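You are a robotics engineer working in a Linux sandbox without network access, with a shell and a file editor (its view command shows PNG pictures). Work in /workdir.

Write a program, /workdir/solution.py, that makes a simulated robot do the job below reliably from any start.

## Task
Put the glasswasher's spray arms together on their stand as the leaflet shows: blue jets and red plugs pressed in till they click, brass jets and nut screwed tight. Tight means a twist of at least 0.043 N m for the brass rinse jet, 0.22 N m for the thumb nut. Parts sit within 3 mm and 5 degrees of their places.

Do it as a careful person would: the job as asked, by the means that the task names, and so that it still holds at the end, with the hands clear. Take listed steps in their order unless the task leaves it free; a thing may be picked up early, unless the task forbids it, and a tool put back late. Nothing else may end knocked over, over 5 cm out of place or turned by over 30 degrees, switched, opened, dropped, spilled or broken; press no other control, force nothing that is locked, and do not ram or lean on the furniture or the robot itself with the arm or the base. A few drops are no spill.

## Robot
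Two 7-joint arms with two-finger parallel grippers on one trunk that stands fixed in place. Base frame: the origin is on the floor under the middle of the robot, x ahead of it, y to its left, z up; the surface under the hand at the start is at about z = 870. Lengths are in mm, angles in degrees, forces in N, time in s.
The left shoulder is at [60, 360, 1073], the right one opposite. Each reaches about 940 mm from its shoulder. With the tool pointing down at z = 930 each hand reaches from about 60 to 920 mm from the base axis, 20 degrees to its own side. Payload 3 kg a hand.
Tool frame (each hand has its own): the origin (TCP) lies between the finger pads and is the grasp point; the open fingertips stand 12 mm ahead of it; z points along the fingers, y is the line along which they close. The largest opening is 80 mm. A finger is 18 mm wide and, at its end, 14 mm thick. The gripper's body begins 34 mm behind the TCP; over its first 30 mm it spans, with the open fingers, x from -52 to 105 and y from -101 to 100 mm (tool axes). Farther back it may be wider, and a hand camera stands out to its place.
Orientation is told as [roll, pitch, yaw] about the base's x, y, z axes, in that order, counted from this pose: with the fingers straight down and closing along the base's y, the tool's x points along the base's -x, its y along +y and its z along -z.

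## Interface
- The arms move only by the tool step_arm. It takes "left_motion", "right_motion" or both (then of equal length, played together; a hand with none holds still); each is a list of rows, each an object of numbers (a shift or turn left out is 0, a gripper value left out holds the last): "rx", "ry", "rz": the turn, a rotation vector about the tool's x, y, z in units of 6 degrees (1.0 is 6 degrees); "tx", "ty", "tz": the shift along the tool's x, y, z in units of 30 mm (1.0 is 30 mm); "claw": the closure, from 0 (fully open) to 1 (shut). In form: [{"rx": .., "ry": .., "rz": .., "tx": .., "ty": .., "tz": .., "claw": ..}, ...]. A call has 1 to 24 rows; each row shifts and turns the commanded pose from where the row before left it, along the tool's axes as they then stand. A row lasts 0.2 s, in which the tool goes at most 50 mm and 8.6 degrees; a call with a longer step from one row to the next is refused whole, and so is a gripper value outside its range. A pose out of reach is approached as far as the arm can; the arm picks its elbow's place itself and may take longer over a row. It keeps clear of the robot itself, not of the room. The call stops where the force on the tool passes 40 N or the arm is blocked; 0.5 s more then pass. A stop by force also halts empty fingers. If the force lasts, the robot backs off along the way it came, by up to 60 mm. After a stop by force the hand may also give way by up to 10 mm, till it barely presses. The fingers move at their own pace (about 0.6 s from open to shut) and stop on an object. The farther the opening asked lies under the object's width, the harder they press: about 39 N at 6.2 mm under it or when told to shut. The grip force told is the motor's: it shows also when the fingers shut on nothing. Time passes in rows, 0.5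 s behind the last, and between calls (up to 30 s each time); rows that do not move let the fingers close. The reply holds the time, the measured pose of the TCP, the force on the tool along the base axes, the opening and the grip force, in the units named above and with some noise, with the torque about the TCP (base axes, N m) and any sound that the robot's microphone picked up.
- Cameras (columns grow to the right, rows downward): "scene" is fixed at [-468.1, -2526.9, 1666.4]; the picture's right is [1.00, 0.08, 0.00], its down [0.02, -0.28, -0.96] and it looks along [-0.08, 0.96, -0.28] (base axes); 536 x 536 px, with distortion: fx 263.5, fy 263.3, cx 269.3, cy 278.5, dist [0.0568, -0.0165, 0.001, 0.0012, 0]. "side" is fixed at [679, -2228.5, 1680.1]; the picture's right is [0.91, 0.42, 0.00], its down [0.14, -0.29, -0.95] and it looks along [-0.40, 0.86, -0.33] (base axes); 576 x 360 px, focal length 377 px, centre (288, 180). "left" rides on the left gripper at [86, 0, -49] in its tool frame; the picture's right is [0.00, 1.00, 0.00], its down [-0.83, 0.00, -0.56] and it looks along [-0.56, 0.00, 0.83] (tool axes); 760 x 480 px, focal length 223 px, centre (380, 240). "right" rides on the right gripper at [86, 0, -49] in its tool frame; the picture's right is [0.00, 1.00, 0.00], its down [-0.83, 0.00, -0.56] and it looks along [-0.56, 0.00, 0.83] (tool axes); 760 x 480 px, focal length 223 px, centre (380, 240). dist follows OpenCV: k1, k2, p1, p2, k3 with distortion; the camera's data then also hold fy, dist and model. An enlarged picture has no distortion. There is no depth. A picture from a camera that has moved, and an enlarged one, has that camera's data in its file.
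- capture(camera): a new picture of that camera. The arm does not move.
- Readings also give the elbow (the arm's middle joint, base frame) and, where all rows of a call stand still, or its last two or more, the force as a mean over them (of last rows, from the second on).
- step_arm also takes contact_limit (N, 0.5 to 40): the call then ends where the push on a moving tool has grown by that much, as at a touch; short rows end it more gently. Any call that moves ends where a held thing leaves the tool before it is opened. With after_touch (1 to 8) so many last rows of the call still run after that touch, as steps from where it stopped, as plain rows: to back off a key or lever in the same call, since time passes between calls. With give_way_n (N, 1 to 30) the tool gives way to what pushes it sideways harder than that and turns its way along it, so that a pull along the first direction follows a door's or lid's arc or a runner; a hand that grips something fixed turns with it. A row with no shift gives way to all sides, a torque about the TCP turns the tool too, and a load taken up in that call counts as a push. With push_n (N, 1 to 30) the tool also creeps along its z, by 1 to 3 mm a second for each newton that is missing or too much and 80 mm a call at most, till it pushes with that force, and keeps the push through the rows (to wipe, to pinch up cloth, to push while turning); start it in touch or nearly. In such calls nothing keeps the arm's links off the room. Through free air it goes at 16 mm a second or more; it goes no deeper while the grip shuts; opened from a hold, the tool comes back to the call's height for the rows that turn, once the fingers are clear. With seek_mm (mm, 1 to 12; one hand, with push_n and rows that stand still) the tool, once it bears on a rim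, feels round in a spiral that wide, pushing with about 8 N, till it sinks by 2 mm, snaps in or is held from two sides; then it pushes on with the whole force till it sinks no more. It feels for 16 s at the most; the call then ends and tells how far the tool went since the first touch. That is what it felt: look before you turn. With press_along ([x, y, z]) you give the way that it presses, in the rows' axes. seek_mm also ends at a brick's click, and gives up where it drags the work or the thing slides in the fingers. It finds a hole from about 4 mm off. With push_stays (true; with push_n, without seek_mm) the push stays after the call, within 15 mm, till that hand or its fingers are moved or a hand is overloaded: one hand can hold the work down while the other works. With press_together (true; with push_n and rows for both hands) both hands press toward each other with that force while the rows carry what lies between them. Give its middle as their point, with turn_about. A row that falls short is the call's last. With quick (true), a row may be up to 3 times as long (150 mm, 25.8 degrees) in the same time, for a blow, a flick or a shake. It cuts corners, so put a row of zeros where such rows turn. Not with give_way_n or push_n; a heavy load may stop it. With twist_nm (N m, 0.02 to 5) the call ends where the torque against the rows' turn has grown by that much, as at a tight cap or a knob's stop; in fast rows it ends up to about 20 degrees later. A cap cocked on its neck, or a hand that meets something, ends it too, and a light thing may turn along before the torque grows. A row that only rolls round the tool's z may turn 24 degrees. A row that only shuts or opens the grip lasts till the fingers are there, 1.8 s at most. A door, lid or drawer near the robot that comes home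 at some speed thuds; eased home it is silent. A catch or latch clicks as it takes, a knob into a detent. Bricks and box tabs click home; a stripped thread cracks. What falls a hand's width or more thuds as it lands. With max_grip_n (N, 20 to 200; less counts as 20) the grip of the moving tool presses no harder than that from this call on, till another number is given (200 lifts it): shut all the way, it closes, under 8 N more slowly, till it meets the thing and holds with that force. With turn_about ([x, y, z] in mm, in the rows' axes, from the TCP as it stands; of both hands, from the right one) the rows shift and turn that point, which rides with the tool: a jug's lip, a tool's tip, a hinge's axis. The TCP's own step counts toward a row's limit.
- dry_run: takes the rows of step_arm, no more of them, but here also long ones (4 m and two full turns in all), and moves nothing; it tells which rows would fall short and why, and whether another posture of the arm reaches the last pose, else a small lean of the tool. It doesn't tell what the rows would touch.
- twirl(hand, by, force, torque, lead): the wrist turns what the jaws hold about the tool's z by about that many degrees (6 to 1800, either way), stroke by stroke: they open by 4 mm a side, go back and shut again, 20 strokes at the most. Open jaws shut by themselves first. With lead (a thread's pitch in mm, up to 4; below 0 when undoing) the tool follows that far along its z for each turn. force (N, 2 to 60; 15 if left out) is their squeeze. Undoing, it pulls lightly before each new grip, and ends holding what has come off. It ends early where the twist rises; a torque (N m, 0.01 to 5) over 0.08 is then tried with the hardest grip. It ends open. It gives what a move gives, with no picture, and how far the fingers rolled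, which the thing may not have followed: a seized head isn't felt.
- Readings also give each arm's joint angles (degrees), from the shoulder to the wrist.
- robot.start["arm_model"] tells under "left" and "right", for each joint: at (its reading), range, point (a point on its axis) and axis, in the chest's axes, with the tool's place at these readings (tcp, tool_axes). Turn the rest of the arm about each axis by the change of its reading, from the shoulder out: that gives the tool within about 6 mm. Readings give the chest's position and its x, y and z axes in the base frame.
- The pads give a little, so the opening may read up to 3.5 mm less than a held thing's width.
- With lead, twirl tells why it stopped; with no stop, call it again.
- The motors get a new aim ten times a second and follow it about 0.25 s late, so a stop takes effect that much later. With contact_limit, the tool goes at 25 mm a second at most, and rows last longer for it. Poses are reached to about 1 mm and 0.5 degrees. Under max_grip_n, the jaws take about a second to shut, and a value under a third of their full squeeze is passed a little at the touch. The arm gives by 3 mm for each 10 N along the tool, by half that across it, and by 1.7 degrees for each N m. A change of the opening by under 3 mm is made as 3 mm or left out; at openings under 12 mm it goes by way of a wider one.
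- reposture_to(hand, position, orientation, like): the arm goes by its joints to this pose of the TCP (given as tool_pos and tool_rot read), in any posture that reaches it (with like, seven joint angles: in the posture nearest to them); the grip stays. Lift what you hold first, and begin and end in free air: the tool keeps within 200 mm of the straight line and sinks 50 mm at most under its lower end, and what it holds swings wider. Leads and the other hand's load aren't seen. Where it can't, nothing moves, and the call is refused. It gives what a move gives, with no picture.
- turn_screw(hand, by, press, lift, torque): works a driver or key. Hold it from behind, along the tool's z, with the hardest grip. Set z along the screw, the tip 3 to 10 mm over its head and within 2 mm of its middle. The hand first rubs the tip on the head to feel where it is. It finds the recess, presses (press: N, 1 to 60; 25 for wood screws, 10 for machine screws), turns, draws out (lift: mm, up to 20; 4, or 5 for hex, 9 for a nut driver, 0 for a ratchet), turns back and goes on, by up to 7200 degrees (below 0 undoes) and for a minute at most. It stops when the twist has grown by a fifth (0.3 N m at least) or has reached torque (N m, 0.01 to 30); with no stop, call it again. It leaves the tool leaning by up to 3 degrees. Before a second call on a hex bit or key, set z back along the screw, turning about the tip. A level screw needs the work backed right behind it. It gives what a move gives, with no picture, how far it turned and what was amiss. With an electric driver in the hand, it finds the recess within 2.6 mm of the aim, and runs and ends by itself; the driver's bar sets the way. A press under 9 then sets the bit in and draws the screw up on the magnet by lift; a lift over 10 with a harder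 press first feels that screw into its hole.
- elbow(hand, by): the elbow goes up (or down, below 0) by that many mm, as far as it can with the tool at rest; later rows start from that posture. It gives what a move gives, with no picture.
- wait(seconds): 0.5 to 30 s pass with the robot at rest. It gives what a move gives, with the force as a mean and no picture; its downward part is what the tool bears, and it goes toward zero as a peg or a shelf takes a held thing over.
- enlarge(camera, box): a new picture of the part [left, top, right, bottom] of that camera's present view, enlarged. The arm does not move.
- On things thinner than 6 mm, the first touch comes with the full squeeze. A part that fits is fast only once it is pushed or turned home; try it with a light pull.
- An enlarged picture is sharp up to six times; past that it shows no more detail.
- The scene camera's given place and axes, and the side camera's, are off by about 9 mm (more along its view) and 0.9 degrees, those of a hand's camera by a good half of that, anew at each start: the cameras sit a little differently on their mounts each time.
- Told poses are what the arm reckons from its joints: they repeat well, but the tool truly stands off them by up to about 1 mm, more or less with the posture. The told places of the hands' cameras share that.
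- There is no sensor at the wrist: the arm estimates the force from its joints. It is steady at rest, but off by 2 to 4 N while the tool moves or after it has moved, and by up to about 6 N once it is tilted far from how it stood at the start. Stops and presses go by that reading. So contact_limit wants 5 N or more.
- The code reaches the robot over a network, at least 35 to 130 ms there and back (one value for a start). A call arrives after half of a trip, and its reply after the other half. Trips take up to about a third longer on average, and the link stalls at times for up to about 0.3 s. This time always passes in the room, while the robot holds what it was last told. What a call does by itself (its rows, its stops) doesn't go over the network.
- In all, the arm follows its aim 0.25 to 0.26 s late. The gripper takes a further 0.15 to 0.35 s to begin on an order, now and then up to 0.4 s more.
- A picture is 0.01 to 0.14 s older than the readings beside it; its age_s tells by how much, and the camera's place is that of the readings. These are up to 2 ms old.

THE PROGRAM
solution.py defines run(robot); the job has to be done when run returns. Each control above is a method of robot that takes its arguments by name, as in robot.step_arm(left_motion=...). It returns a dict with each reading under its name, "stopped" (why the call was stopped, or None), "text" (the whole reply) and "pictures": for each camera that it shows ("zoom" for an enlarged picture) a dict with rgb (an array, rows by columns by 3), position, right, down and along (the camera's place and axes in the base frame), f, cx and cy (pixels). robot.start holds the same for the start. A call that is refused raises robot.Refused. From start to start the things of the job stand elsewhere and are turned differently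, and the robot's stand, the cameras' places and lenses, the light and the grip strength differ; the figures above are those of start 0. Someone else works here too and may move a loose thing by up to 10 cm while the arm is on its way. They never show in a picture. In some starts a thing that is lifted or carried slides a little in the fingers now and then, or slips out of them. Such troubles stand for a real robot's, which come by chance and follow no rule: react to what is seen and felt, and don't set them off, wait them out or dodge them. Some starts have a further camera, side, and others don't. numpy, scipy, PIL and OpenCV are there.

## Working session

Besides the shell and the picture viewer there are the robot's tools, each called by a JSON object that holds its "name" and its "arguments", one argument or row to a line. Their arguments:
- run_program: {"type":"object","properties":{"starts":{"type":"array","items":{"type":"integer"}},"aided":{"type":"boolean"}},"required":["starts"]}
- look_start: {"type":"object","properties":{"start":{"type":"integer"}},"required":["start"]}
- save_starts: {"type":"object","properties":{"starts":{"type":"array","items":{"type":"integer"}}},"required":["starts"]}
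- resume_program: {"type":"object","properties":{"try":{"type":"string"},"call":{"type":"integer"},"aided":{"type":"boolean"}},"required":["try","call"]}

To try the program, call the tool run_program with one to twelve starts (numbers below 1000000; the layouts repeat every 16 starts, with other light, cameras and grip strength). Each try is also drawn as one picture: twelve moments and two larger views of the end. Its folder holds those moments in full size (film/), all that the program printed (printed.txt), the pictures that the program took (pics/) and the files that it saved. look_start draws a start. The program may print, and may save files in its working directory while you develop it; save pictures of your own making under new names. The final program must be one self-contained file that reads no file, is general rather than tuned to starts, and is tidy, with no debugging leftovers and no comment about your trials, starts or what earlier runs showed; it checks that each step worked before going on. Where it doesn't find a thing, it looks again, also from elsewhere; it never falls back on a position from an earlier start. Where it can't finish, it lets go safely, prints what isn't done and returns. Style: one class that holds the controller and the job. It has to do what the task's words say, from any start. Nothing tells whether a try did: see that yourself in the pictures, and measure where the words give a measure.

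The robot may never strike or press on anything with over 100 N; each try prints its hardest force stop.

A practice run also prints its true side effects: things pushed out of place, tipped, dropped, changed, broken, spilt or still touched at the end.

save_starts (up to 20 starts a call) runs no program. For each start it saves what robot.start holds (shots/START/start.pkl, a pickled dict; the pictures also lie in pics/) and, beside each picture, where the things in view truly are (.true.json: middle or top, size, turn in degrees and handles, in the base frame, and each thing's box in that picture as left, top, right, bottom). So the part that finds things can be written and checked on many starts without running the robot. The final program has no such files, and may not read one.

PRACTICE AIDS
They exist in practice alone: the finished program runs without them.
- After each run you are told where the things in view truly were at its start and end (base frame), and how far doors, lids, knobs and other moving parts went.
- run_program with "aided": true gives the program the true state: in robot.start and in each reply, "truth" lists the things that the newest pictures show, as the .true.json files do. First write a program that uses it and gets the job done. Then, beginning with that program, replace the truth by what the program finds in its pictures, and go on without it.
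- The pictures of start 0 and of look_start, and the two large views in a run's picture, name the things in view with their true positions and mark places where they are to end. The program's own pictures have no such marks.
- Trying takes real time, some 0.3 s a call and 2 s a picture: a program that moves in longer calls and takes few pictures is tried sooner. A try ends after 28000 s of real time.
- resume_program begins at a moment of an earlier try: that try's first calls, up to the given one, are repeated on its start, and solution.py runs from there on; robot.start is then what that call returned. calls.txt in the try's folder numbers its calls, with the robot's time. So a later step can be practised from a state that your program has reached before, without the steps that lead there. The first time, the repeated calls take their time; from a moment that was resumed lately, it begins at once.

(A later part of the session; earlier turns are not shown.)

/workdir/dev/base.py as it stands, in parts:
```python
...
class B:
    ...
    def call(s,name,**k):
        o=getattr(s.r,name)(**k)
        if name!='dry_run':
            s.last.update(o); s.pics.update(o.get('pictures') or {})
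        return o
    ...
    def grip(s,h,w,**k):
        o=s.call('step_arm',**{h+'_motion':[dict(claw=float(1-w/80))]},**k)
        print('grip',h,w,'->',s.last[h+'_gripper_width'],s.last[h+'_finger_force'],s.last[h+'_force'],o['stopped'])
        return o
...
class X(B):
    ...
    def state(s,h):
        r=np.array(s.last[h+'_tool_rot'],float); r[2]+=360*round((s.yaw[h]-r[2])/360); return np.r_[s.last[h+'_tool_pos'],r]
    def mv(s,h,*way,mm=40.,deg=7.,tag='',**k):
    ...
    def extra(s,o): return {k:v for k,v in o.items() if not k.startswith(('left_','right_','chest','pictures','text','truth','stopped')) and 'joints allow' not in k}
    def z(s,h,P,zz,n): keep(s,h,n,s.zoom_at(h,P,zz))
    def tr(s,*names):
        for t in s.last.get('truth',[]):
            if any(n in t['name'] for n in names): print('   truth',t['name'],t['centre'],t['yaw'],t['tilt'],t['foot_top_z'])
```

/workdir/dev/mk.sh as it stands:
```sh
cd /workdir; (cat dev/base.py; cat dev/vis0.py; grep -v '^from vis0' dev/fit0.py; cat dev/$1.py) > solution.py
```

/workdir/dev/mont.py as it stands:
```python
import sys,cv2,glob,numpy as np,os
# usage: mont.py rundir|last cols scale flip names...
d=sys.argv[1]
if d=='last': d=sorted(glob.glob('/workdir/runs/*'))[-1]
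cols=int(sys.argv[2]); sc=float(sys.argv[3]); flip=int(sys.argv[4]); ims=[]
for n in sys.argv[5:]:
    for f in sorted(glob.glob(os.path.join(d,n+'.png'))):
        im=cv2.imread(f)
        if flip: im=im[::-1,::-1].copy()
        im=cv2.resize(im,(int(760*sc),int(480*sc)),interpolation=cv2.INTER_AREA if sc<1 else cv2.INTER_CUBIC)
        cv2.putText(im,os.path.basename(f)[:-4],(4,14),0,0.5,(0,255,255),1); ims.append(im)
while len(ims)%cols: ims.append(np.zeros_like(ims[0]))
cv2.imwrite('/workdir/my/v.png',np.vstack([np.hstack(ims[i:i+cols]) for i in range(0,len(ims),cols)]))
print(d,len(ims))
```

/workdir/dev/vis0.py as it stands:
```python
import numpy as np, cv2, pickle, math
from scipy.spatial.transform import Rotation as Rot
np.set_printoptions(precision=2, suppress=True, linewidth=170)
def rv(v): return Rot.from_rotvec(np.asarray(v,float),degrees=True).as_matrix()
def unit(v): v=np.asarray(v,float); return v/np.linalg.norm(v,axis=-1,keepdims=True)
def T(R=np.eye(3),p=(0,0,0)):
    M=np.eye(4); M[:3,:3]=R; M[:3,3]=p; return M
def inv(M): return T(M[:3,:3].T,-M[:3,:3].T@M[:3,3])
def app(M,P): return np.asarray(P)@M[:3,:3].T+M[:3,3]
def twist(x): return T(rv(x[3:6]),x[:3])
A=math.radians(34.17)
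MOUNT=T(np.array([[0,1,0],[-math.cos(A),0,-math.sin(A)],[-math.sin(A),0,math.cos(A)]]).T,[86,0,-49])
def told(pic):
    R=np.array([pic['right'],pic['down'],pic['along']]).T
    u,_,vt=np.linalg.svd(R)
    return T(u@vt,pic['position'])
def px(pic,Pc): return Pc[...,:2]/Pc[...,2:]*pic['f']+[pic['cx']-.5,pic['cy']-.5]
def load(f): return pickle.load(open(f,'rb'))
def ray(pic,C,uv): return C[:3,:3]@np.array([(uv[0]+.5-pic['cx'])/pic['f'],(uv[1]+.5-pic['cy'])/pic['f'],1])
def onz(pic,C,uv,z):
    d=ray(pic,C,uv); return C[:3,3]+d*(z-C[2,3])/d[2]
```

View /workdir/my/v.png

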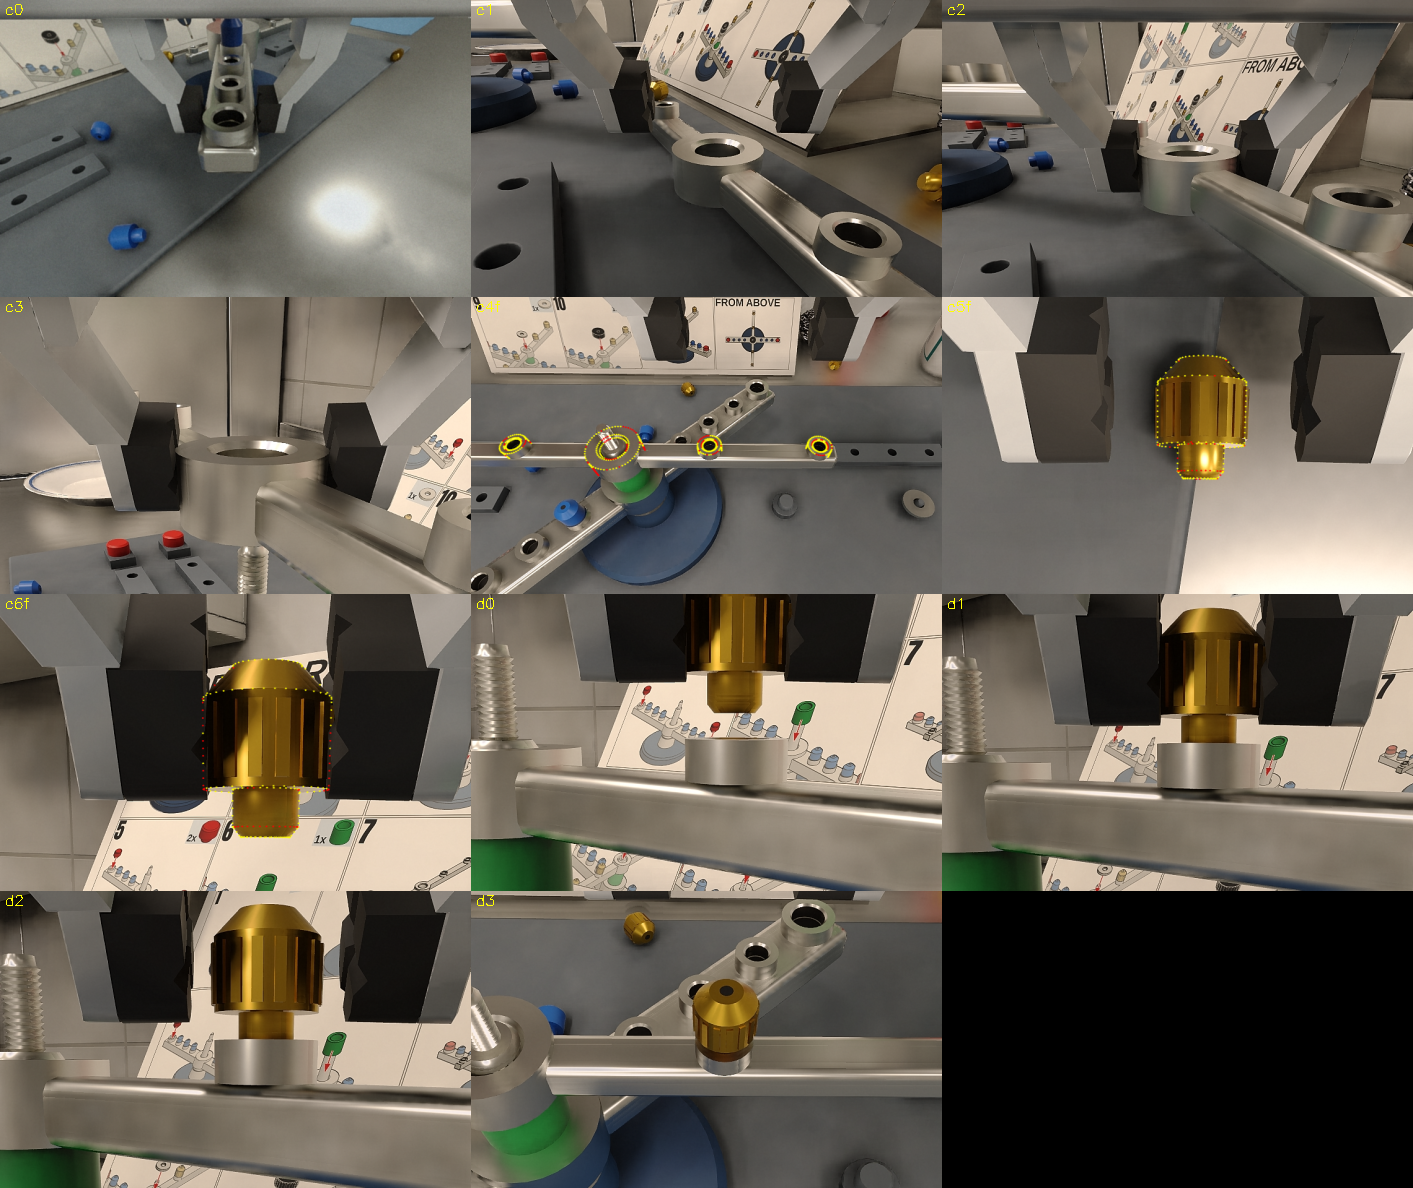

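```bash
cd /workdir && sed -n '1,/^def run/p' dev/e4.py | head -n -1 > dev/e5.py; cat >> dev/e5.py <<'E'
def show(b,h,o): print(b.state(h),b.last[h+'_force'],b.last[h+'_wrist_torque'],b.last[h+'_gripper_width'],o['stopped'],b.extra(o))
def run(robot):
    b=X(robot); h='right'; S=np.array([705.3,25.0]); K=np.array([705.1,-37.2,988.5])
    b.grip(h,24); b.mv(h,[K[0],K[1],1020,0,0,0]); b.mv(h,[K[0],K[1],1005.5],contact_limit=6); b.z(h,K,4,'e0')
    for i in range(3):
        o=b.call('twirl',hand=h,by=720,force=15,torque=0.06,lead=1.0); show(b,h,o); b.z(h,K,4,'e%d'%(i+1)); b.tr('brass')
        print([l for l in o['text'].split('\n') if not l.startswith(('left_','right_','chest'))])
    b.mv(h,[K[0],K[1],1050]); b.mv(h,[K[0],K[1],1050,0,0,0]); b.z(h,K,4,'e4')
    b.grip(h,38); b.mv(h,[710,-225,1050,0,0,-20]); b.mv(h,[710,-225,920]); b.z(h,[710,-225,888],4,'e5'); b.mv(h,[710,-225,896.5],contact_limit=6); b.grip(h,15)
    b.mv(h,[710,-225,1050]); b.mv(h,[*S,1050]); b.mv(h,[*S,1022]); b.z(h,[*S,1010],4,'e6'); b.mv(h,[*S,1000.5],contact_limit=6); b.grip(h,38); b.z(h,[*S,990],4,'e7'); b.mv(h,[*S,1050]); b.tr('washer')
    b.grip(h,46); b.mv(h,[780.3,-304.3,1050,0,0,0]); b.mv(h,[780.3,-304.3,920]); b.mv(h,[780.3,-304.3,897.5],contact_limit=6); b.grip(h,20)
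    b.mv(h,[780.3,-304.3,1060]); b.mv(h,[*S,1060]); b.mv(h,[*S,1030]); b.z(h,[*S,1010],4,'e8'); b.mv(h,[*S,1012],mm=1,contact_limit=5); b.z(h,[*S,1005],4,'e9')
    for i in range(3):
        o=b.call('twirl',hand=h,by=1080,force=20,torque=0.3,lead=1.25); show(b,h,o); b.z(h,[*S,1000],3,'f%d'%i)
E
sh dev/mk.sh e5
```

```text
(no output)
```

{"name": "resume_program", "arguments": {
  "try": "013_start0",
  "call": 181,
  "aided": true
}}

```text
start 0: the program ran to its end; ended at 557 s after 44 calls; force stops 0; side effects: none; picture: runs/014_start0/film.png
truly, at the start (base frame, mm): thrust ring middle [710.0, -100.0, 891.0], turned -90.0 degrees; wide wash arm middle [846.0, 256.0, 889.0], turned -82.0 degrees; spacer sleeve middle [710.0, -165.0, 889.0], turned -90.0 degrees; narrow rinse arm middle [840.0, -155.0, 887.0], turned -90.0 degrees; spindle washer middle [710.0, -225.0, 888.0], turned -90.0 degrees; push-in jet middle [643.0, 241.0, 885.0], turned 26.0 degrees; push-in jet middle [633.0, 287.0, 885.0], turned 180.0 degrees; push-in jet middle [758.0, 161.0, 885.0], turned -103.0 degrees; push-in jet middle [640.0, 184.0, 885.0], turned 179.0 degrees; push-in jet middle [608.0, 220.0, 879.0], turned -159.0 degrees; push-in jet middle [794.0, 54.0, 885.0], turned 173.0 degrees; flush plug middle [715.0, 325.0, 889.0], turned -90.0 degrees; flush plug middle [770.0, 325.0, 889.0], turned -90.0 degrees; brass rinse jet middle [863.0, 14.0, 885.0], turned -146.0 degrees; brass rinse jet middle [929.0, -193.0, 877.0], turned -35.0 degrees; brass rinse jet middle [622.0, -242.0, 885.0], turned -81.0 degrees
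truly, at the end (base frame, mm): thrust ring middle [705.0, 24.0, 922.0], turned -91.0 degrees; wide wash arm middle [706.0, 24.0, 937.0], turned -46.0 degrees; spacer sleeve middle [705.0, 25.0, 959.0], turned -91.0 degrees; narrow rinse arm middle [705.0, 24.0, 979.0], turned -91.0 degrees; spindle washer middle [705.0, 24.0, 989.0], turned -90.0 degrees; push-in jet middle [674.0, 57.0, 953.0], turned 143.0 degrees; push-in jet middle [631.0, 282.0, 886.0], turned -110.0 degrees; push-in jet middle [755.0, 156.0, 886.0], turned -122.0 degrees; push-in jet middle [635.0, 188.0, 886.0], turned 141.0 degrees; push-in jet middle [608.0, 220.0, 879.0], turned -158.0 degrees; push-in jet middle [794.0, 48.0, 886.0], turned -87.0 degrees; flush plug middle [715.0, 325.0, 889.0], turned -90.0 degrees; flush plug middle [770.0, 325.0, 889.0], turned -90.0 degrees; brass rinse jet middle [867.0, 9.0, 886.0], turned -54.0 degrees; brass rinse jet middle [929.0, -193.0, 877.0], turned -35.0 degrees; brass rinse jet middle [704.0, -38.0, 993.0], turned -84.0 degrees
3 -0.3  0.   0.   0. ] F [-0.4, 1.4, -0.5] w 26.2 None {'time_s': 366.3}
 mv right [ 705.3   25.  1000.5   -0.1    0.   -20.2] err [ 0.1 -0.4 13.5  0.   0.   0. ] F [-0.7, 0.0, 0.1] w 26.2 stopped in row 2 (right hand): the force on the tool changed by as much as was asked; the commanded pose now lies on the row's line, as far along as the tool got {'time_s': 367.9}
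grip right 38 -> 38.3 0.1 [-0.5, -0.1, 0.3] None
 mv right [ 705.3   25.  1050.    -0.1    0.   -20.2] err [ 0.3  1.1 -0.1  0.   0.   0. ] F [-0.7, 2.1, -1.3] w 38.3 None {'time_s': 370.2}
   truth spindle washer [705.0, 24.0, 989.0] -90.0 0 [987.0, 990.0]
grip right 46 -> 46.2 0.1 [-0.8, 2.3, -1.3] None
 mv right [ 780.3 -304.3 1050.     0.     0.     0. ] err [ 0.8 -0.7  0.  -0.1  0.  -0.1] F [0.8, 1.2, -0.2] w 46.2 None {'time_s': 374.1}
 mv right [ 780.3 -304.3  920.    -0.1    0.    -0.1] err [-0.2  0.5 -0.2  0.   0.   0. ] F [0.7, 3.2, -0.7] w 46.2 None {'time_s': 375.7}
 mv right [ 780.3 -304.3  897.5   -0.1    0.    -0.1] err [-1.   0.5  1.9  0.   0.   0. ] F [-1.3, 0.7, 1.0] w 46.2 stopped in row 2 (right hand): the force on the tool changed by as much as was asked; the commanded pose now lies on the row's line, as far along as the tool got {'time_s': 377.6}
grip right 20 -> 32.9 39.3 [-1.4, 0.9, 0.1] None
 mv right [ 780.3 -304.3 1060.    -0.1    0.    -0.1] err [ 0.7 -1.   0.1  0.   0.   0. ] F [-0.2, 1.5, 0.0] w 32.9 None {'time_s': 380.6}
 mv right [ 705.3   25.  1060.    -0.1    0.    -0.1] err [-0.7  0.4  0.3  0.   0.   0.3] F [-0.2, 2.0, 0.7] w 32.9 None {'time_s': 383.4}
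 mv right [ 705.3   25.  1030.    -0.1    0.     0.2] err [0.2 0.  0.5 0.  0.  0. ] F [0.6, 1.8, 0.5] w 32.9 None {'time_s': 384.4}
 mv right [ 705.3   25.  1012.    -0.1    0.     0.2] err [-0.2 -1.1  7.3 -0.1  0.   0. ] F [-1.1, -1.3, 0.4] w 32.9 stopped in row 13 (right hand): the force on the tool changed by as much as was asked; the commanded pose now lies on the row's line, as far along as the tool got {'time_s': 388.0}
[ 705.5   24.4 1016.1    0.3    0.2  -70.6] [-1.1, 1.0, -0.6] [-0.01, -0.12, 0.01] 51.3 None {'time_s': 453.3, 'fingers rolled': 970.0, 'strokes': 6}
[ 705.7   23.8 1012.6    0.5    0.   -70.9] [0.0, 3.4, -1.1] [-0.34, -0.08, 0.1] 51.3 None {'time_s': 518.8, 'fingers rolled': 900.0, 'strokes': 6}
[ 706.    23.8 1011.    -0.2   -0.6   27.4] [-0.8, 2.1, 0.3] [-0.18, -0.14, 0.09] 51.6 the twist at the wrist rose to the torque asked for {'time_s': 556.8, 'fingers rolled': 311.0, 'strokes': 4}
```

```bash
cd /workdir; cut -c1-600 runs/014_start0/printed.txt | head -30; python dev/mont.py last 4 0.47 1 'e?' 'f?'; tail -1 runs/014_start0/calls.txt
```

```text
grip right 24 -> 24.8 0.0 [0.0, 0.7, -0.4] None
 mv right [ 705.1  -37.2 1020.     0.     0.     0. ] err [ 0.   0.2 -0.4  0.2 -0.2 -0.1] F [-2.2, 3.3, 0.5] w 24.8 None {'time_s': 251.1}
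 mv right [ 705.1  -37.2 1005.5    0.2   -0.2   -0.1] err [ 0.   0.2  0.4 -0.1  0.   0. ] F [-1.3, 1.2, -0.6] w 24.8 None {'time_s': 252.3}
[ 704.3  -37.6 1003.8   -0.1   -0.4   -0.6] [-0.7, 0.8, 0.0] [-0.02, -0.19, 0.08] 24.0 None {'time_s': 302.4, 'fingers rolled': 720.0, 'strokes': 6}
   truth brass rinse jet [867.0, 9.0, 886.0] -54.0 90 [875.0, 896.0]
   truth brass rinse jet [929.0, -193.0, 877.0] -35.0 90 [870.0, 885.0]
   truth brass rinse jet [704.0, -37.0, 994.0] -84.0 0 [985.0, 1004.0]
['time_s: 302.4', 'fingers rolled: 720.0', 'strokes: 6']
[ 704.5  -38.4 1003.1   -0.5   -0.3   57.2] [0.3, 2.0, 0.3] [-0.25, -0.08, 0.09] 24.0 the twist at the wrist rose to the torque asked for {'time_s': 337.7, 'fingers rolled': 341.0, 'strokes': 4}
   truth brass rinse jet [867.0, 9.0, 886.0] -54.0 90 [875.0, 896.0]
   truth brass rinse jet [929.0, -193.0, 877.0] -35.0 90 [870.0, 885.0]
   truth brass rinse jet [704.0, -38.0, 993.0] -81.0 0 [984.0, 1003.0]
['time_s: 337.7', 'fingers rolled: 341.0', 'strokes: 4', 'stopped: the twist at the wrist rose to the torque asked for']
[ 704.4  -38.3 1003.4   -0.2   -0.4   49.8] [0.5, 0.6, 0.3] [-0.12, -0.07, 0.09] 24.0 the twist at the wrist rose to the torque asked for {'time_s': 349.8, 'fingers rolled': 2.0, 'strokes': 2}
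   truth brass rinse jet [867.0, 9.0, 886.0] -54.0 90 [875.0, 896.0]
   truth brass rinse jet [929.0, -193.0, 877.0] -35.0 90 [870.0, 885.0]
   truth brass rinse jet [704.0, -38.0, 993.0] -84.0 0 [984.0, 1003.0]
['time_s: 349.8', 'fingers rolled: 2.0', 'strokes: 2', 'stopped: the twist at the wrist rose to the torque asked for']
 mv right [ 705.1  -37.2 1050.    -0.2   -0.4   49.8] err [-0.3  0.3  0.2  0.   0.   0. ] F [0.7, 0.9, -0.9] w 24.0 None {'time_s': 351.2}
 mv right [ 705.1  -37.2 1050.     0.     0.     0. ] err [ 0.   0.2  0.4  0.2 -0.1  0. ] F [-0.4, 0.8, -0.2] w 24.0 None {'time_s': 353.4}
grip right 38 -> 38.1 0.2 [-0.4, 0.8, -0.3] None
 mv right [ 710. -225. 1050.    0.    0.  -20.] err [-0.2 -0.6  0.3 -0.1  0.  -0.3] F [0.5, 1.6, 0.2] w 38.1 None {'time_s': 356.7}
 mv right [ 710.  -225.   920.    -0.1    0.   -20.3] err [-0.5  0.6 -0.8  0.   0.   0.1] F [1.0, 2.0, 0.0] w 38.1 None {'time_s': 358.3}
 mv right [ 710.  -225.   896.5   -0.1    0.   -20.2] err [-0.5 -0.4  0.3  0.   0.   0. ] F [-0.3, 1.1, 0.9] w 38.1 None {'time_s': 360.1}
grip right 15 -> 26.2 39.2 [0.1, 1.0, 0.9] None
 mv right [ 710.  -225.  1050.    -0.1    0.   -20.2] err [0.6 0.  0.7 0.  0.  0. ] F [-0.4, 1.3, -1.8] w 26.2 None {'time_s': 362.9}
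 mv right [ 705.3   25.  1050.    -0.1    0.   -20.2] err [-0.3  0.4 -0.5  0.   0.   0. ] F [-1.0, -0.6, 0.8] w 26.2 None {'time_s': 365.2}
 mv right [ 705.3   25.  1022.    -0.1    0.   -20.2] err [ 0.4 -0.3 -0.3  0.   0.   0. ] F [-0.4, 1.4, -0.5] w 26.2 None {'time_s': 366.3}
 mv right [ 705.3   25.  1000.5   -0.1    0.   -20.2] err [ 0.1 -0.4 13.5  0.   0.   0. ] F [-0.7, 0.0, 0.1] w 26.2 stopped in row 2 (right hand): the force on the tool changed by as much as was asked; the commanded pose now lies on the row's line, as far along as the tool got {'time_s': 367.9}
grip right 38 -> 38.3 0.1 [-0.5, -0.1, 0.3] None
/workdir/runs/014_start0 16
225 556.9 s enlarge
```

View /workdir/my/v.png

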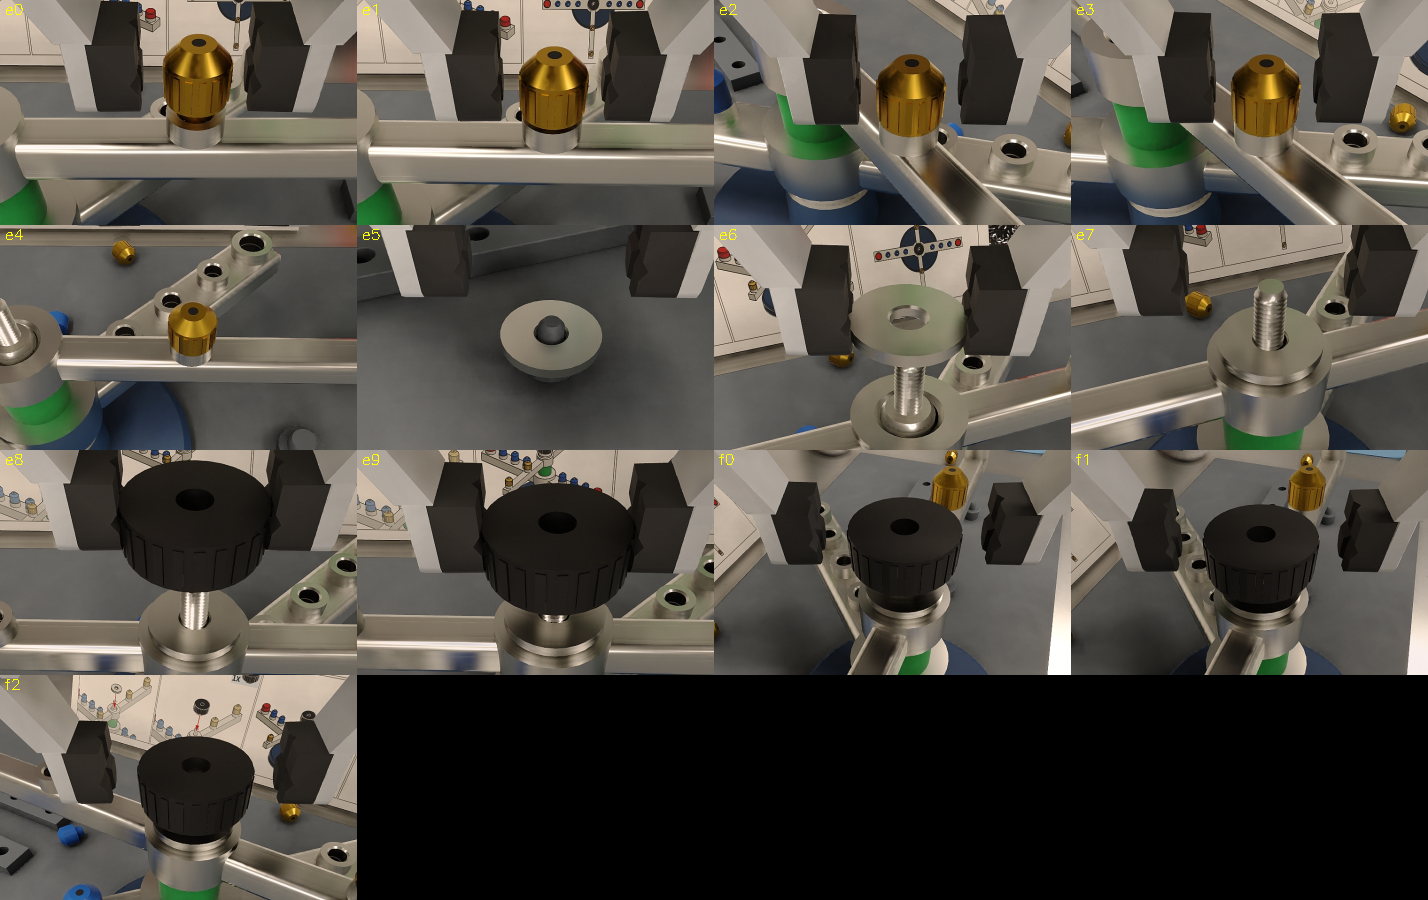

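```bash
cd /workdir && ls -l --time-style=full-iso runs/014_start0/e?.png runs/014_start0/f?.png runs/014_start0/solution.py runs/014_start0/film.png | awk '{print $7,$9}'; ls -l --time-style=full-iso runs/014_start0/pics | awk '{print $7,$9}' | grep png | tail -16; grep -n "enlarge\|twirl" runs/014_start0/calls.txt | tail -20; cat > solution.py <<'E'
import time
def run(robot):
    t=time.time(); print('begin',time.strftime('%H:%M:%S'))
    o=robot.wait(seconds=20); print('wait',time.time()-t,o['time_s']); t=time.time()
    o=robot.step_arm(left_motion=[dict(tx=.1)]*24); print('move',time.time()-t,o['time_s']); t=time.time()
    o=robot.capture(camera='left'); print('cap',time.time()-t,o['time_s']); t=time.time()
    o=robot.enlarge(camera='left',box=[300,200,427,280]); print('zoom',time.time()-t,o['time_s']); t=time.time()
    print('end',time.strftime('%H:%M:%S'))
E
```

```text
17:16:43.385525608 runs/014_start0/e0.png
17:18:33.957530272 runs/014_start0/e1.png
17:19:46.145533316 runs/014_start0/e2.png
17:20:19.881534739 runs/014_start0/e3.png
17:20:26.533535020 runs/014_start0/e4.png
17:20:35.341535391 runs/014_start0/e5.png
17:20:57.541536328 runs/014_start0/e6.png
17:21:07.173536734 runs/014_start0/e7.png
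17:21:40.145538125 runs/014_start0/e8.png
17:21:52.097538629 runs/014_start0/e9.png
17:24:18.905544821 runs/014_start0/f0.png
17:26:22.241550023 runs/014_start0/f1.png
17:27:58.165554069 runs/014_start0/f2.png
00:00:00.000000000 runs/014_start0/film.png
17:14:16.742086977 runs/014_start0/solution.py
00:00:00.000000000 218_zoom.png
00:00:00.000000000 223_zoom.png
00:00:00.000000000 226_zoom.png
00:00:00.000000000 229_zoom.png
00:00:00.000000000 231_zoom.png
00:00:00.000000000 234_zoom.png
00:00:00.000000000 239_zoom.png
00:00:00.000000000 245_zoom.png
00:00:00.000000000 248_zoom.png
00:00:00.000000000 259_zoom.png
00:00:00.000000000 261_zoom.png
00:00:00.000000000 264_zoom.png
00:00:00.000000000 267_zoom.png
00:00:00.000000000 270_zoom.png
181:181 248.8 s enlarge
185:185 252.5 s enlarge
186:186 302.4 s twirl
187:187 302.5 s enlarge
188:188 337.7 s twirl
189:189 337.8 s enlarge
190:190 349.8 s twirl
191:191 349.9 s enlarge
194:194 353.5 s enlarge
198:198 358.4 s enlarge
204:204 366.4 s enlarge
207:207 369.2 s enlarge
217:217 384.5 s enlarge
219:219 388.1 s enlarge
220:220 453.3 s twirl
221:221 453.4 s enlarge
222:222 518.8 s twirl
223:223 518.9 s enlarge
224:224 556.8 s twirl
225:225 556.9 s enlarge
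```

{"name": "run_program", "arguments": {
  "starts": [0,1,2,3,4,5]
}}

```text
start 0: the program crashed; ended at 26 s after 3 calls; force stops 0; side effects: none; picture: runs/015_start0/film.png
truly, at the start (base frame, mm): thrust ring middle [710.0, -100.0, 891.0], turned -90.0 degrees; wide wash arm middle [846.0, 256.0, 889.0], turned -82.0 degrees; spacer sleeve middle [710.0, -165.0, 889.0], turned -90.0 degrees; narrow rinse arm middle [840.0, -155.0, 887.0], turned -90.0 degrees; spindle washer middle [710.0, -225.0, 888.0], turned -90.0 degrees; push-in jet middle [643.0, 241.0, 885.0], turned 26.0 degrees; push-in jet middle [633.0, 287.0, 885.0], turned 180.0 degrees; push-in jet middle [758.0, 161.0, 885.0], turned -103.0 degrees; push-in jet middle [640.0, 184.0, 885.0], turned 179.0 degrees; push-in jet middle [608.0, 220.0, 879.0], turned -159.0 degrees; push-in jet middle [794.0, 54.0, 885.0], turned 173.0 degrees; flush plug middle [715.0, 325.0, 889.0], turned -90.0 degrees; flush plug middle [770.0, 325.0, 889.0], turned -90.0 degrees; brass rinse jet middle [863.0, 14.0, 885.0], turned -146.0 degrees; brass rinse jet middle [929.0, -193.0, 877.0], turned -35.0 degrees; brass rinse jet middle [622.0, -242.0, 885.0], turned -81.0 degrees
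truly, at the end (base frame, mm): thrust ring middle [710.0, -100.0, 891.0], turned -90.0 degrees; wide wash arm middle [846.0, 256.0, 889.0], turned -82.0 degrees; spacer sleeve middle [710.0, -165.0, 889.0], turned -90.0 degrees; narrow rinse arm middle [840.0, -155.0, 887.0], turned -90.0 degrees; spindle washer middle [710.0, -225.0, 888.0], turned -90.0 degrees; push-in jet middle [643.0, 241.0, 885.0], turned 26.0 degrees; push-in jet middle [633.0, 287.0, 885.0], turned 180.0 degrees; push-in jet middle [758.0, 161.0, 885.0], turned -103.0 degrees; push-in jet middle [640.0, 184.0, 885.0], turned 179.0 degrees; push-in jet middle [608.0, 220.0, 879.0], turned -159.0 degrees; push-in jet middle [794.0, 54.0, 885.0], turned 173.0 degrees; flush plug middle [715.0, 325.0, 889.0], turned -90.0 degrees; flush plug middle [770.0, 325.0, 889.0], turned -90.0 degrees; brass rinse jet middle [863.0, 14.0, 885.0], turned -146.0 degrees; brass rinse jet middle [929.0, -193.0, 877.0], turned -35.0 degrees; brass rinse jet middle [622.0, -242.0, 885.0], turned -81.0 degrees
begin 17:30:01
wait 14.471642017364502 20.6
move 4.990915775299072 26.0
Traceback (most recent call last):
  File "solution.py", line 6, in run
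    o=robot.capture(camera='left'); print('cap',time.time()-t,o['time_s']); t=time.time()
                                                              ~^^^^^^^^^^
KeyError: 'time_s'

start 1: the program crashed; ended at 26 s after 3 calls; force stops 0; side effects: none; picture: runs/015_start1/film.png
truly, at the start (base frame, mm): thrust ring middle [660.0, -200.0, 891.0], turned -90.0 degrees; wide wash arm middle [790.0, 105.0, 889.0], turned -90.0 degrees; spacer sleeve middle [660.0, -265.0, 889.0], turned -90.0 degrees; narrow rinse arm middle [790.0, -255.0, 887.0], turned -90.0 degrees; spindle washer middle [660.0, -325.0, 888.0], turned -90.0 degrees; push-in jet middle [597.0, 82.0, 886.0], turned -64.0 degrees; push-in jet middle [687.0, 166.0, 885.0], turned 169.0 degrees; push-in jet middle [667.0, 23.0, 885.0], turned -166.0 degrees; push-in jet middle [603.0, 141.0, 885.0], turned -179.0 degrees; push-in jet middle [582.0, 217.0, 885.0], turned -173.0 degrees; push-in jet middle [716.0, 28.0, 885.0], turned -122.0 degrees; flush plug middle [665.0, 225.0, 889.0], turned -90.0 degrees; flush plug middle [720.0, 225.0, 889.0], turned -90.0 degrees; brass rinse jet middle [848.0, -272.0, 877.0], turned 104.0 degrees; brass rinse jet middle [739.0, -216.0, 885.0], turned 99.0 degrees; brass rinse jet middle [543.0, -223.0, 878.0], turned -175.0 degrees
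truly, at the end (base frame, mm): thrust ring middle [660.0, -200.0, 891.0], turned -90.0 degrees; wide wash arm middle [790.0, 105.0, 889.0], turned -90.0 degrees; spacer sleeve middle [660.0, -265.0, 889.0], turned -90.0 degrees; narrow rinse arm middle [790.0, -255.0, 887.0], turned -90.0 degrees; spindle washer middle [660.0, -325.0, 888.0], turned -90.0 degrees; push-in jet middle [597.0, 82.0, 886.0], turned -64.0 degrees; push-in jet middle [687.0, 166.0, 885.0], turned 169.0 degrees; push-in jet middle [667.0, 23.0, 885.0], turned -166.0 degrees; push-in jet middle [603.0, 141.0, 885.0], turned -179.0 degrees; push-in jet middle [582.0, 217.0, 885.0], turned -173.0 degrees; push-in jet middle [716.0, 28.0, 885.0], turned -122.0 degrees; flush plug middle [665.0, 225.0, 889.0], turned -90.0 degrees; flush plug middle [720.0, 225.0, 889.0], turned -90.0 degrees; brass rinse jet middle [848.0, -272.0, 877.0], turned 104.0 degrees; brass rinse jet middle [739.0, -216.0, 885.0], turned 99.0 degrees; brass rinse jet middle [543.0, -223.0, 878.0], turned -175.0 degrees
begin 17:30:01
wait 14.705661296844482 20.6
move 5.1436920166015625 26.0
Traceback (most recent call last):
  File "solution.py", line 6, in run
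    o=robot.capture(camera='left'); print('cap',time.time()-t,o['time_s']); t=time.time()
                                                              ~^^^^^^^^^^
KeyError: 'time_s'

start 2: the program crashed; ended at 26 s after 3 calls; force stops 0; side effects: none; picture: runs/015_start2/film.png
truly, at the start (base frame, mm): thrust ring middle [660.0, -150.0, 891.0], turned -90.0 degrees; wide wash arm middle [790.0, 155.0, 889.0], turned -90.0 degrees; spacer sleeve middle [644.0, -207.0, 889.0], turned -23.0 degrees; narrow rinse arm middle [790.0, -205.0, 887.0], turned -90.0 degrees; spindle washer middle [660.0, -275.0, 888.0], turned -90.0 degrees; push-in jet middle [627.0, 264.0, 885.0], turned 174.0 degrees; push-in jet middle [695.0, 200.0, 885.0], turned -161.0 degrees; push-in jet middle [697.0, 100.0, 885.0], turned 56.0 degrees; push-in jet middle [619.0, 133.0, 885.0], turned 111.0 degrees; push-in jet middle [579.0, 160.0, 885.0], turned -76.0 degrees; push-in jet middle [744.0, -17.0, 885.0], turned -121.0 degrees; flush plug middle [665.0, 275.0, 889.0], turned -90.0 degrees; flush plug middle [720.0, 275.0, 889.0], turned -90.0 degrees; brass rinse jet middle [750.0, -258.0, 885.0], turned 162.0 degrees; brass rinse jet middle [738.0, -158.0, 885.0], turned 30.0 degrees; brass rinse jet middle [720.0, -270.0, 891.0], turned -90.0 degrees
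truly, at the end (base frame, mm): thrust ring middle [660.0, -150.0, 891.0], turned -90.0 degrees; wide wash arm middle [790.0, 155.0, 889.0], turned -90.0 degrees; spacer sleeve middle [644.0, -207.0, 889.0], turned -23.0 degrees; narrow rinse arm middle [790.0, -205.0, 887.0], turned -90.0 degrees; spindle washer middle [660.0, -275.0, 888.0], turned -90.0 degrees; push-in jet middle [627.0, 264.0, 885.0], turned 174.0 degrees; push-in jet middle [695.0, 200.0, 885.0], turned -161.0 degrees; push-in jet middle [697.0, 100.0, 885.0], turned 56.0 degrees; push-in jet middle [619.0, 133.0, 885.0], turned 111.0 degrees; push-in jet middle [579.0, 160.0, 885.0], turned -76.0 degrees; push-in jet middle [744.0, -17.0, 885.0], turned -121.0 degrees; flush plug middle [665.0, 275.0, 889.0], turned -90.0 degrees; flush plug middle [720.0, 275.0, 889.0], turned -90.0 degrees; brass rinse jet middle [750.0, -258.0, 885.0], turned 162.0 degrees; brass rinse jet middle [738.0, -158.0, 885.0], turned 30.0 degrees; brass rinse jet middle [720.0, -270.0, 891.0], turned -90.0 degrees
begin 17:30:01
wait 14.889259099960327 20.6
move 5.269989252090454 26.0
Traceback (most recent call last):
  File "solution.py", line 6, in run
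    o=robot.capture(camera='left'); print('cap',time.time()-t,o['time_s']); t=time.time()
                                                              ~^^^^^^^^^^
KeyError: 'time_s'

start 3: the program crashed; ended at 26 s after 3 calls; force stops 0; side effects: none; picture: runs/015_start3/film.png
truly, at the start (base frame, mm): thrust ring middle [710.0, -200.0, 891.0], turned -90.0 degrees; wide wash arm middle [832.0, 61.0, 889.0], turned 90.0 degrees; spacer sleeve middle [727.0, -253.0, 889.0], turned 178.0 degrees; narrow rinse arm middle [840.0, -255.0, 887.0], turned -90.0 degrees; spindle washer middle [710.0, -325.0, 888.0], turned -90.0 degrees; push-in jet middle [657.0, 130.0, 885.0], turned -166.0 degrees; push-in jet middle [660.0, 60.0, 886.0], turned -101.0 degrees; push-in jet middle [715.0, 90.0, 891.0], turned -90.0 degrees; push-in jet middle [618.0, 61.0, 886.0], turned 142.0 degrees; push-in jet middle [623.0, 245.0, 885.0], turned 163.0 degrees; push-in jet middle [747.0, 16.0, 885.0], turned -128.0 degrees; flush plug middle [715.0, 225.0, 889.0], turned -90.0 degrees; flush plug middle [770.0, 225.0, 889.0], turned -90.0 degrees; brass rinse jet middle [770.0, -240.0, 891.0], turned -90.0 degrees; brass rinse jet middle [881.0, -274.0, 885.0], turned 96.0 degrees; brass rinse jet middle [882.0, -322.0, 885.0], turned 87.0 degrees
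truly, at the end (base frame, mm): thrust ring middle [710.0, -200.0, 891.0], turned -90.0 degrees; wide wash arm middle [832.0, 61.0, 889.0], turned 90.0 degrees; spacer sleeve middle [727.0, -253.0, 889.0], turned 178.0 degrees; narrow rinse arm middle [840.0, -255.0, 887.0], turned -90.0 degrees; spindle washer middle [710.0, -325.0, 888.0], turned -90.0 degrees; push-in jet middle [657.0, 130.0, 885.0], turned -166.0 degrees; push-in jet middle [660.0, 60.0, 886.0], turned -101.0 degrees; push-in jet middle [715.0, 90.0, 891.0], turned -90.0 degrees; push-in jet middle [618.0, 61.0, 886.0], turned 142.0 degrees; push-in jet middle [623.0, 245.0, 885.0], turned 163.0 degrees; push-in jet middle [747.0, 16.0, 885.0], turned -128.0 degrees; flush plug middle [715.0, 225.0, 889.0], turned -90.0 degrees; flush plug middle [770.0, 225.0, 889.0], turned -90.0 degrees; brass rinse jet middle [770.0, -240.0, 891.0], turned -90.0 degrees; brass rinse jet middle [881.0, -274.0, 885.0], turned 96.0 degrees; brass rinse jet middle [882.0, -322.0, 885.0], turned 87.0 degrees
begin 17:30:37
wait 13.580777883529663 20.6
move 4.65403413772583 26.0
Traceback (most recent call last):
  File "solution.py", line 6, in run
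    o=robot.capture(camera='left'); print('cap',time.time()-t,o['time_s']); t=time.time()
                                                              ~^^^^^^^^^^
KeyError: 'time_s'

start 4: the program crashed; ended at 26 s after 3 calls; force stops 0; side effects: none; picture: runs/015_start4/film.png
truly, at the start (base frame, mm): thrust ring middle [710.0, -150.0, 891.0], turned -90.0 degrees; wide wash arm middle [840.0, 155.0, 889.0], turned -90.0 degrees; spacer sleeve middle [710.0, -215.0, 889.0], turned -90.0 degrees; narrow rinse arm middle [840.0, -205.0, 887.0], turned -90.0 degrees; spindle washer middle [710.0, -275.0, 888.0], turned -90.0 degrees; push-in jet middle [621.0, 165.0, 885.0], turned 105.0 degrees; push-in jet middle [650.0, 188.0, 886.0], turned 157.0 degrees; push-in jet middle [724.0, 68.0, 885.0], turned -111.0 degrees; push-in jet middle [685.0, 173.0, 885.0], turned 143.0 degrees; push-in jet middle [714.0, 332.0, 885.0], turned 137.0 degrees; push-in jet middle [791.0, 68.0, 885.0], turned 139.0 degrees; flush plug middle [715.0, 275.0, 889.0], turned -90.0 degrees; flush plug middle [770.0, 275.0, 889.0], turned -90.0 degrees; brass rinse jet middle [781.0, -161.0, 886.0], turned 24.0 degrees; brass rinse jet middle [908.0, -188.0, 877.0], turned -13.0 degrees; brass rinse jet middle [665.0, -254.0, 885.0], turned 0.0 degrees
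truly, at the end (base frame, mm): thrust ring middle [710.0, -150.0, 891.0], turned -90.0 degrees; wide wash arm middle [840.0, 155.0, 889.0], turned -90.0 degrees; spacer sleeve middle [710.0, -215.0, 889.0], turned -90.0 degrees; narrow rinse arm middle [840.0, -205.0, 887.0], turned -90.0 degrees; spindle washer middle [710.0, -275.0, 888.0], turned -90.0 degrees; push-in jet middle [621.0, 165.0, 885.0], turned 105.0 degrees; push-in jet middle [650.0, 188.0, 886.0], turned 157.0 degrees; push-in jet middle [724.0, 68.0, 885.0], turned -111.0 degrees; push-in jet middle [685.0, 173.0, 885.0], turned 143.0 degrees; push-in jet middle [714.0, 332.0, 885.0], turned 137.0 degrees; push-in jet middle [791.0, 68.0, 885.0], turned 139.0 degrees; flush plug middle [715.0, 275.0, 889.0], turned -90.0 degrees; flush plug middle [770.0, 275.0, 889.0], turned -90.0 degrees; brass rinse jet middle [781.0, -161.0, 886.0], turned 24.0 degrees; brass rinse jet middle [908.0, -188.0, 877.0], turned -13.0 degrees; brass rinse jet middle [665.0, -254.0, 885.0], turned 0.0 degrees
begin 17:30:37
wait 13.68366527557373 20.6
move 4.898876905441284 26.0
Traceback (most recent call last):
  File "solution.py", line 6, in run
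    o=robot.capture(camera='left'); print('cap',time.time()-t,o['time_s']); t=time.time()
                                                              ~^^^^^^^^^^
KeyError: 'time_s'

start 5: the program crashed; ended at 26 s after 3 calls; force stops 0; side effects: none; picture: runs/015_start5/film.png
truly, at the start (base frame, mm): thrust ring middle [710.0, -100.0, 891.0], turned -90.0 degrees; wide wash arm middle [840.0, 205.0, 889.0], turned -90.0 degrees; spacer sleeve middle [710.0, -165.0, 889.0], turned -90.0 degrees; narrow rinse arm middle [846.0, -180.0, 887.0], turned -94.0 degrees; spindle washer middle [710.0, -225.0, 888.0], turned -90.0 degrees; push-in jet middle [668.0, 215.0, 885.0], turned 62.0 degrees; push-in jet middle [659.0, 164.0, 885.0], turned -99.0 degrees; push-in jet middle [794.0, 123.0, 885.0], turned 57.0 degrees; push-in jet middle [649.0, 280.0, 885.0], turned -169.0 degrees; push-in jet middle [673.0, 127.0, 885.0], turned -88.0 degrees; push-in jet middle [753.0, 114.0, 885.0], turned 81.0 degrees; flush plug middle [715.0, 325.0, 889.0], turned -90.0 degrees; flush plug middle [770.0, 325.0, 889.0], turned -90.0 degrees; brass rinse jet middle [797.0, -195.0, 885.0], turned 114.0 degrees; brass rinse jet middle [841.0, 25.0, 885.0], turned 52.0 degrees; brass rinse jet middle [641.0, -177.0, 885.0], turned 172.0 degrees
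truly, at the end (base frame, mm): thrust ring middle [710.0, -100.0, 891.0], turned -90.0 degrees; wide wash arm middle [840.0, 205.0, 889.0], turned -90.0 degrees; spacer sleeve middle [710.0, -165.0, 889.0], turned -90.0 degrees; narrow rinse arm middle [846.0, -180.0, 887.0], turned -94.0 degrees; spindle washer middle [710.0, -225.0, 888.0], turned -90.0 degrees; push-in jet middle [668.0, 215.0, 885.0], turned 62.0 degrees; push-in jet middle [659.0, 164.0, 885.0], turned -99.0 degrees; push-in jet middle [794.0, 123.0, 885.0], turned 57.0 degrees; push-in jet middle [649.0, 280.0, 885.0], turned -169.0 degrees; push-in jet middle [673.0, 127.0, 885.0], turned -88.0 degrees; push-in jet middle [753.0, 114.0, 885.0], turned 81.0 degrees; flush plug middle [715.0, 325.0, 889.0], turned -90.0 degrees; flush plug middle [770.0, 325.0, 889.0], turned -90.0 degrees; brass rinse jet middle [797.0, -195.0, 885.0], turned 114.0 degrees; brass rinse jet middle [841.0, 25.0, 885.0], turned 52.0 degrees; brass rinse jet middle [641.0, -177.0, 885.0], turned 172.0 degrees
begin 17:30:02
wait 14.636052370071411 20.6
move 5.047586917877197 25.9
Traceback (most recent call last):
  File "solution.py", line 6, in run
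    o=robot.capture(camera='left'); print('cap',time.time()-t,o['time_s']); t=time.time()
                                                              ~^^^^^^^^^^
KeyError: 'time_s'
```

```bash
cd /workdir; tail -n 9 runs/01[5-9]*/printed.txt runs/02*/printed.txt
```

```text
==> runs/015_start0/printed.txt <==
Traceback (most recent call last):
  File "solution.py", line 6, in run
    o=robot.capture(camera='left'); print('cap',time.time()-t,o['time_s']); t=time.time()
                                                              ~^^^^^^^^^^
KeyError: 'time_s'

==> runs/015_start1/printed.txt <==
Traceback (most recent call last):
  File "solution.py", line 6, in run
    o=robot.capture(camera='left'); print('cap',time.time()-t,o['time_s']); t=time.time()
                                                              ~^^^^^^^^^^
KeyError: 'time_s'

==> runs/015_start2/printed.txt <==
Traceback (most recent call last):
  File "solution.py", line 6, in run
    o=robot.capture(camera='left'); print('cap',time.time()-t,o['time_s']); t=time.time()
                                                              ~^^^^^^^^^^
KeyError: 'time_s'

==> runs/015_start3/printed.txt <==
Traceback (most recent call last):
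  File "solution.py", line 6, in run
    o=robot.capture(camera='left'); print('cap',time.time()-t,o['time_s']); t=time.time()
                                                              ~^^^^^^^^^^
KeyError: 'time_s'

==> runs/015_start4/printed.txt <==
Traceback (most recent call last):
  File "solution.py", line 6, in run
    o=robot.capture(camera='left'); print('cap',time.time()-t,o['time_s']); t=time.time()
                                                              ~^^^^^^^^^^
KeyError: 'time_s'

==> runs/015_start5/printed.txt <==
Traceback (most recent call last):
  File "solution.py", line 6, in run
    o=robot.capture(camera='left'); print('cap',time.time()-t,o['time_s']); t=time.time()
                                                              ~^^^^^^^^^^
KeyError: 'time_s'tail: cannot open 'runs/02*/printed.txt' for reading: No such file or directory
```

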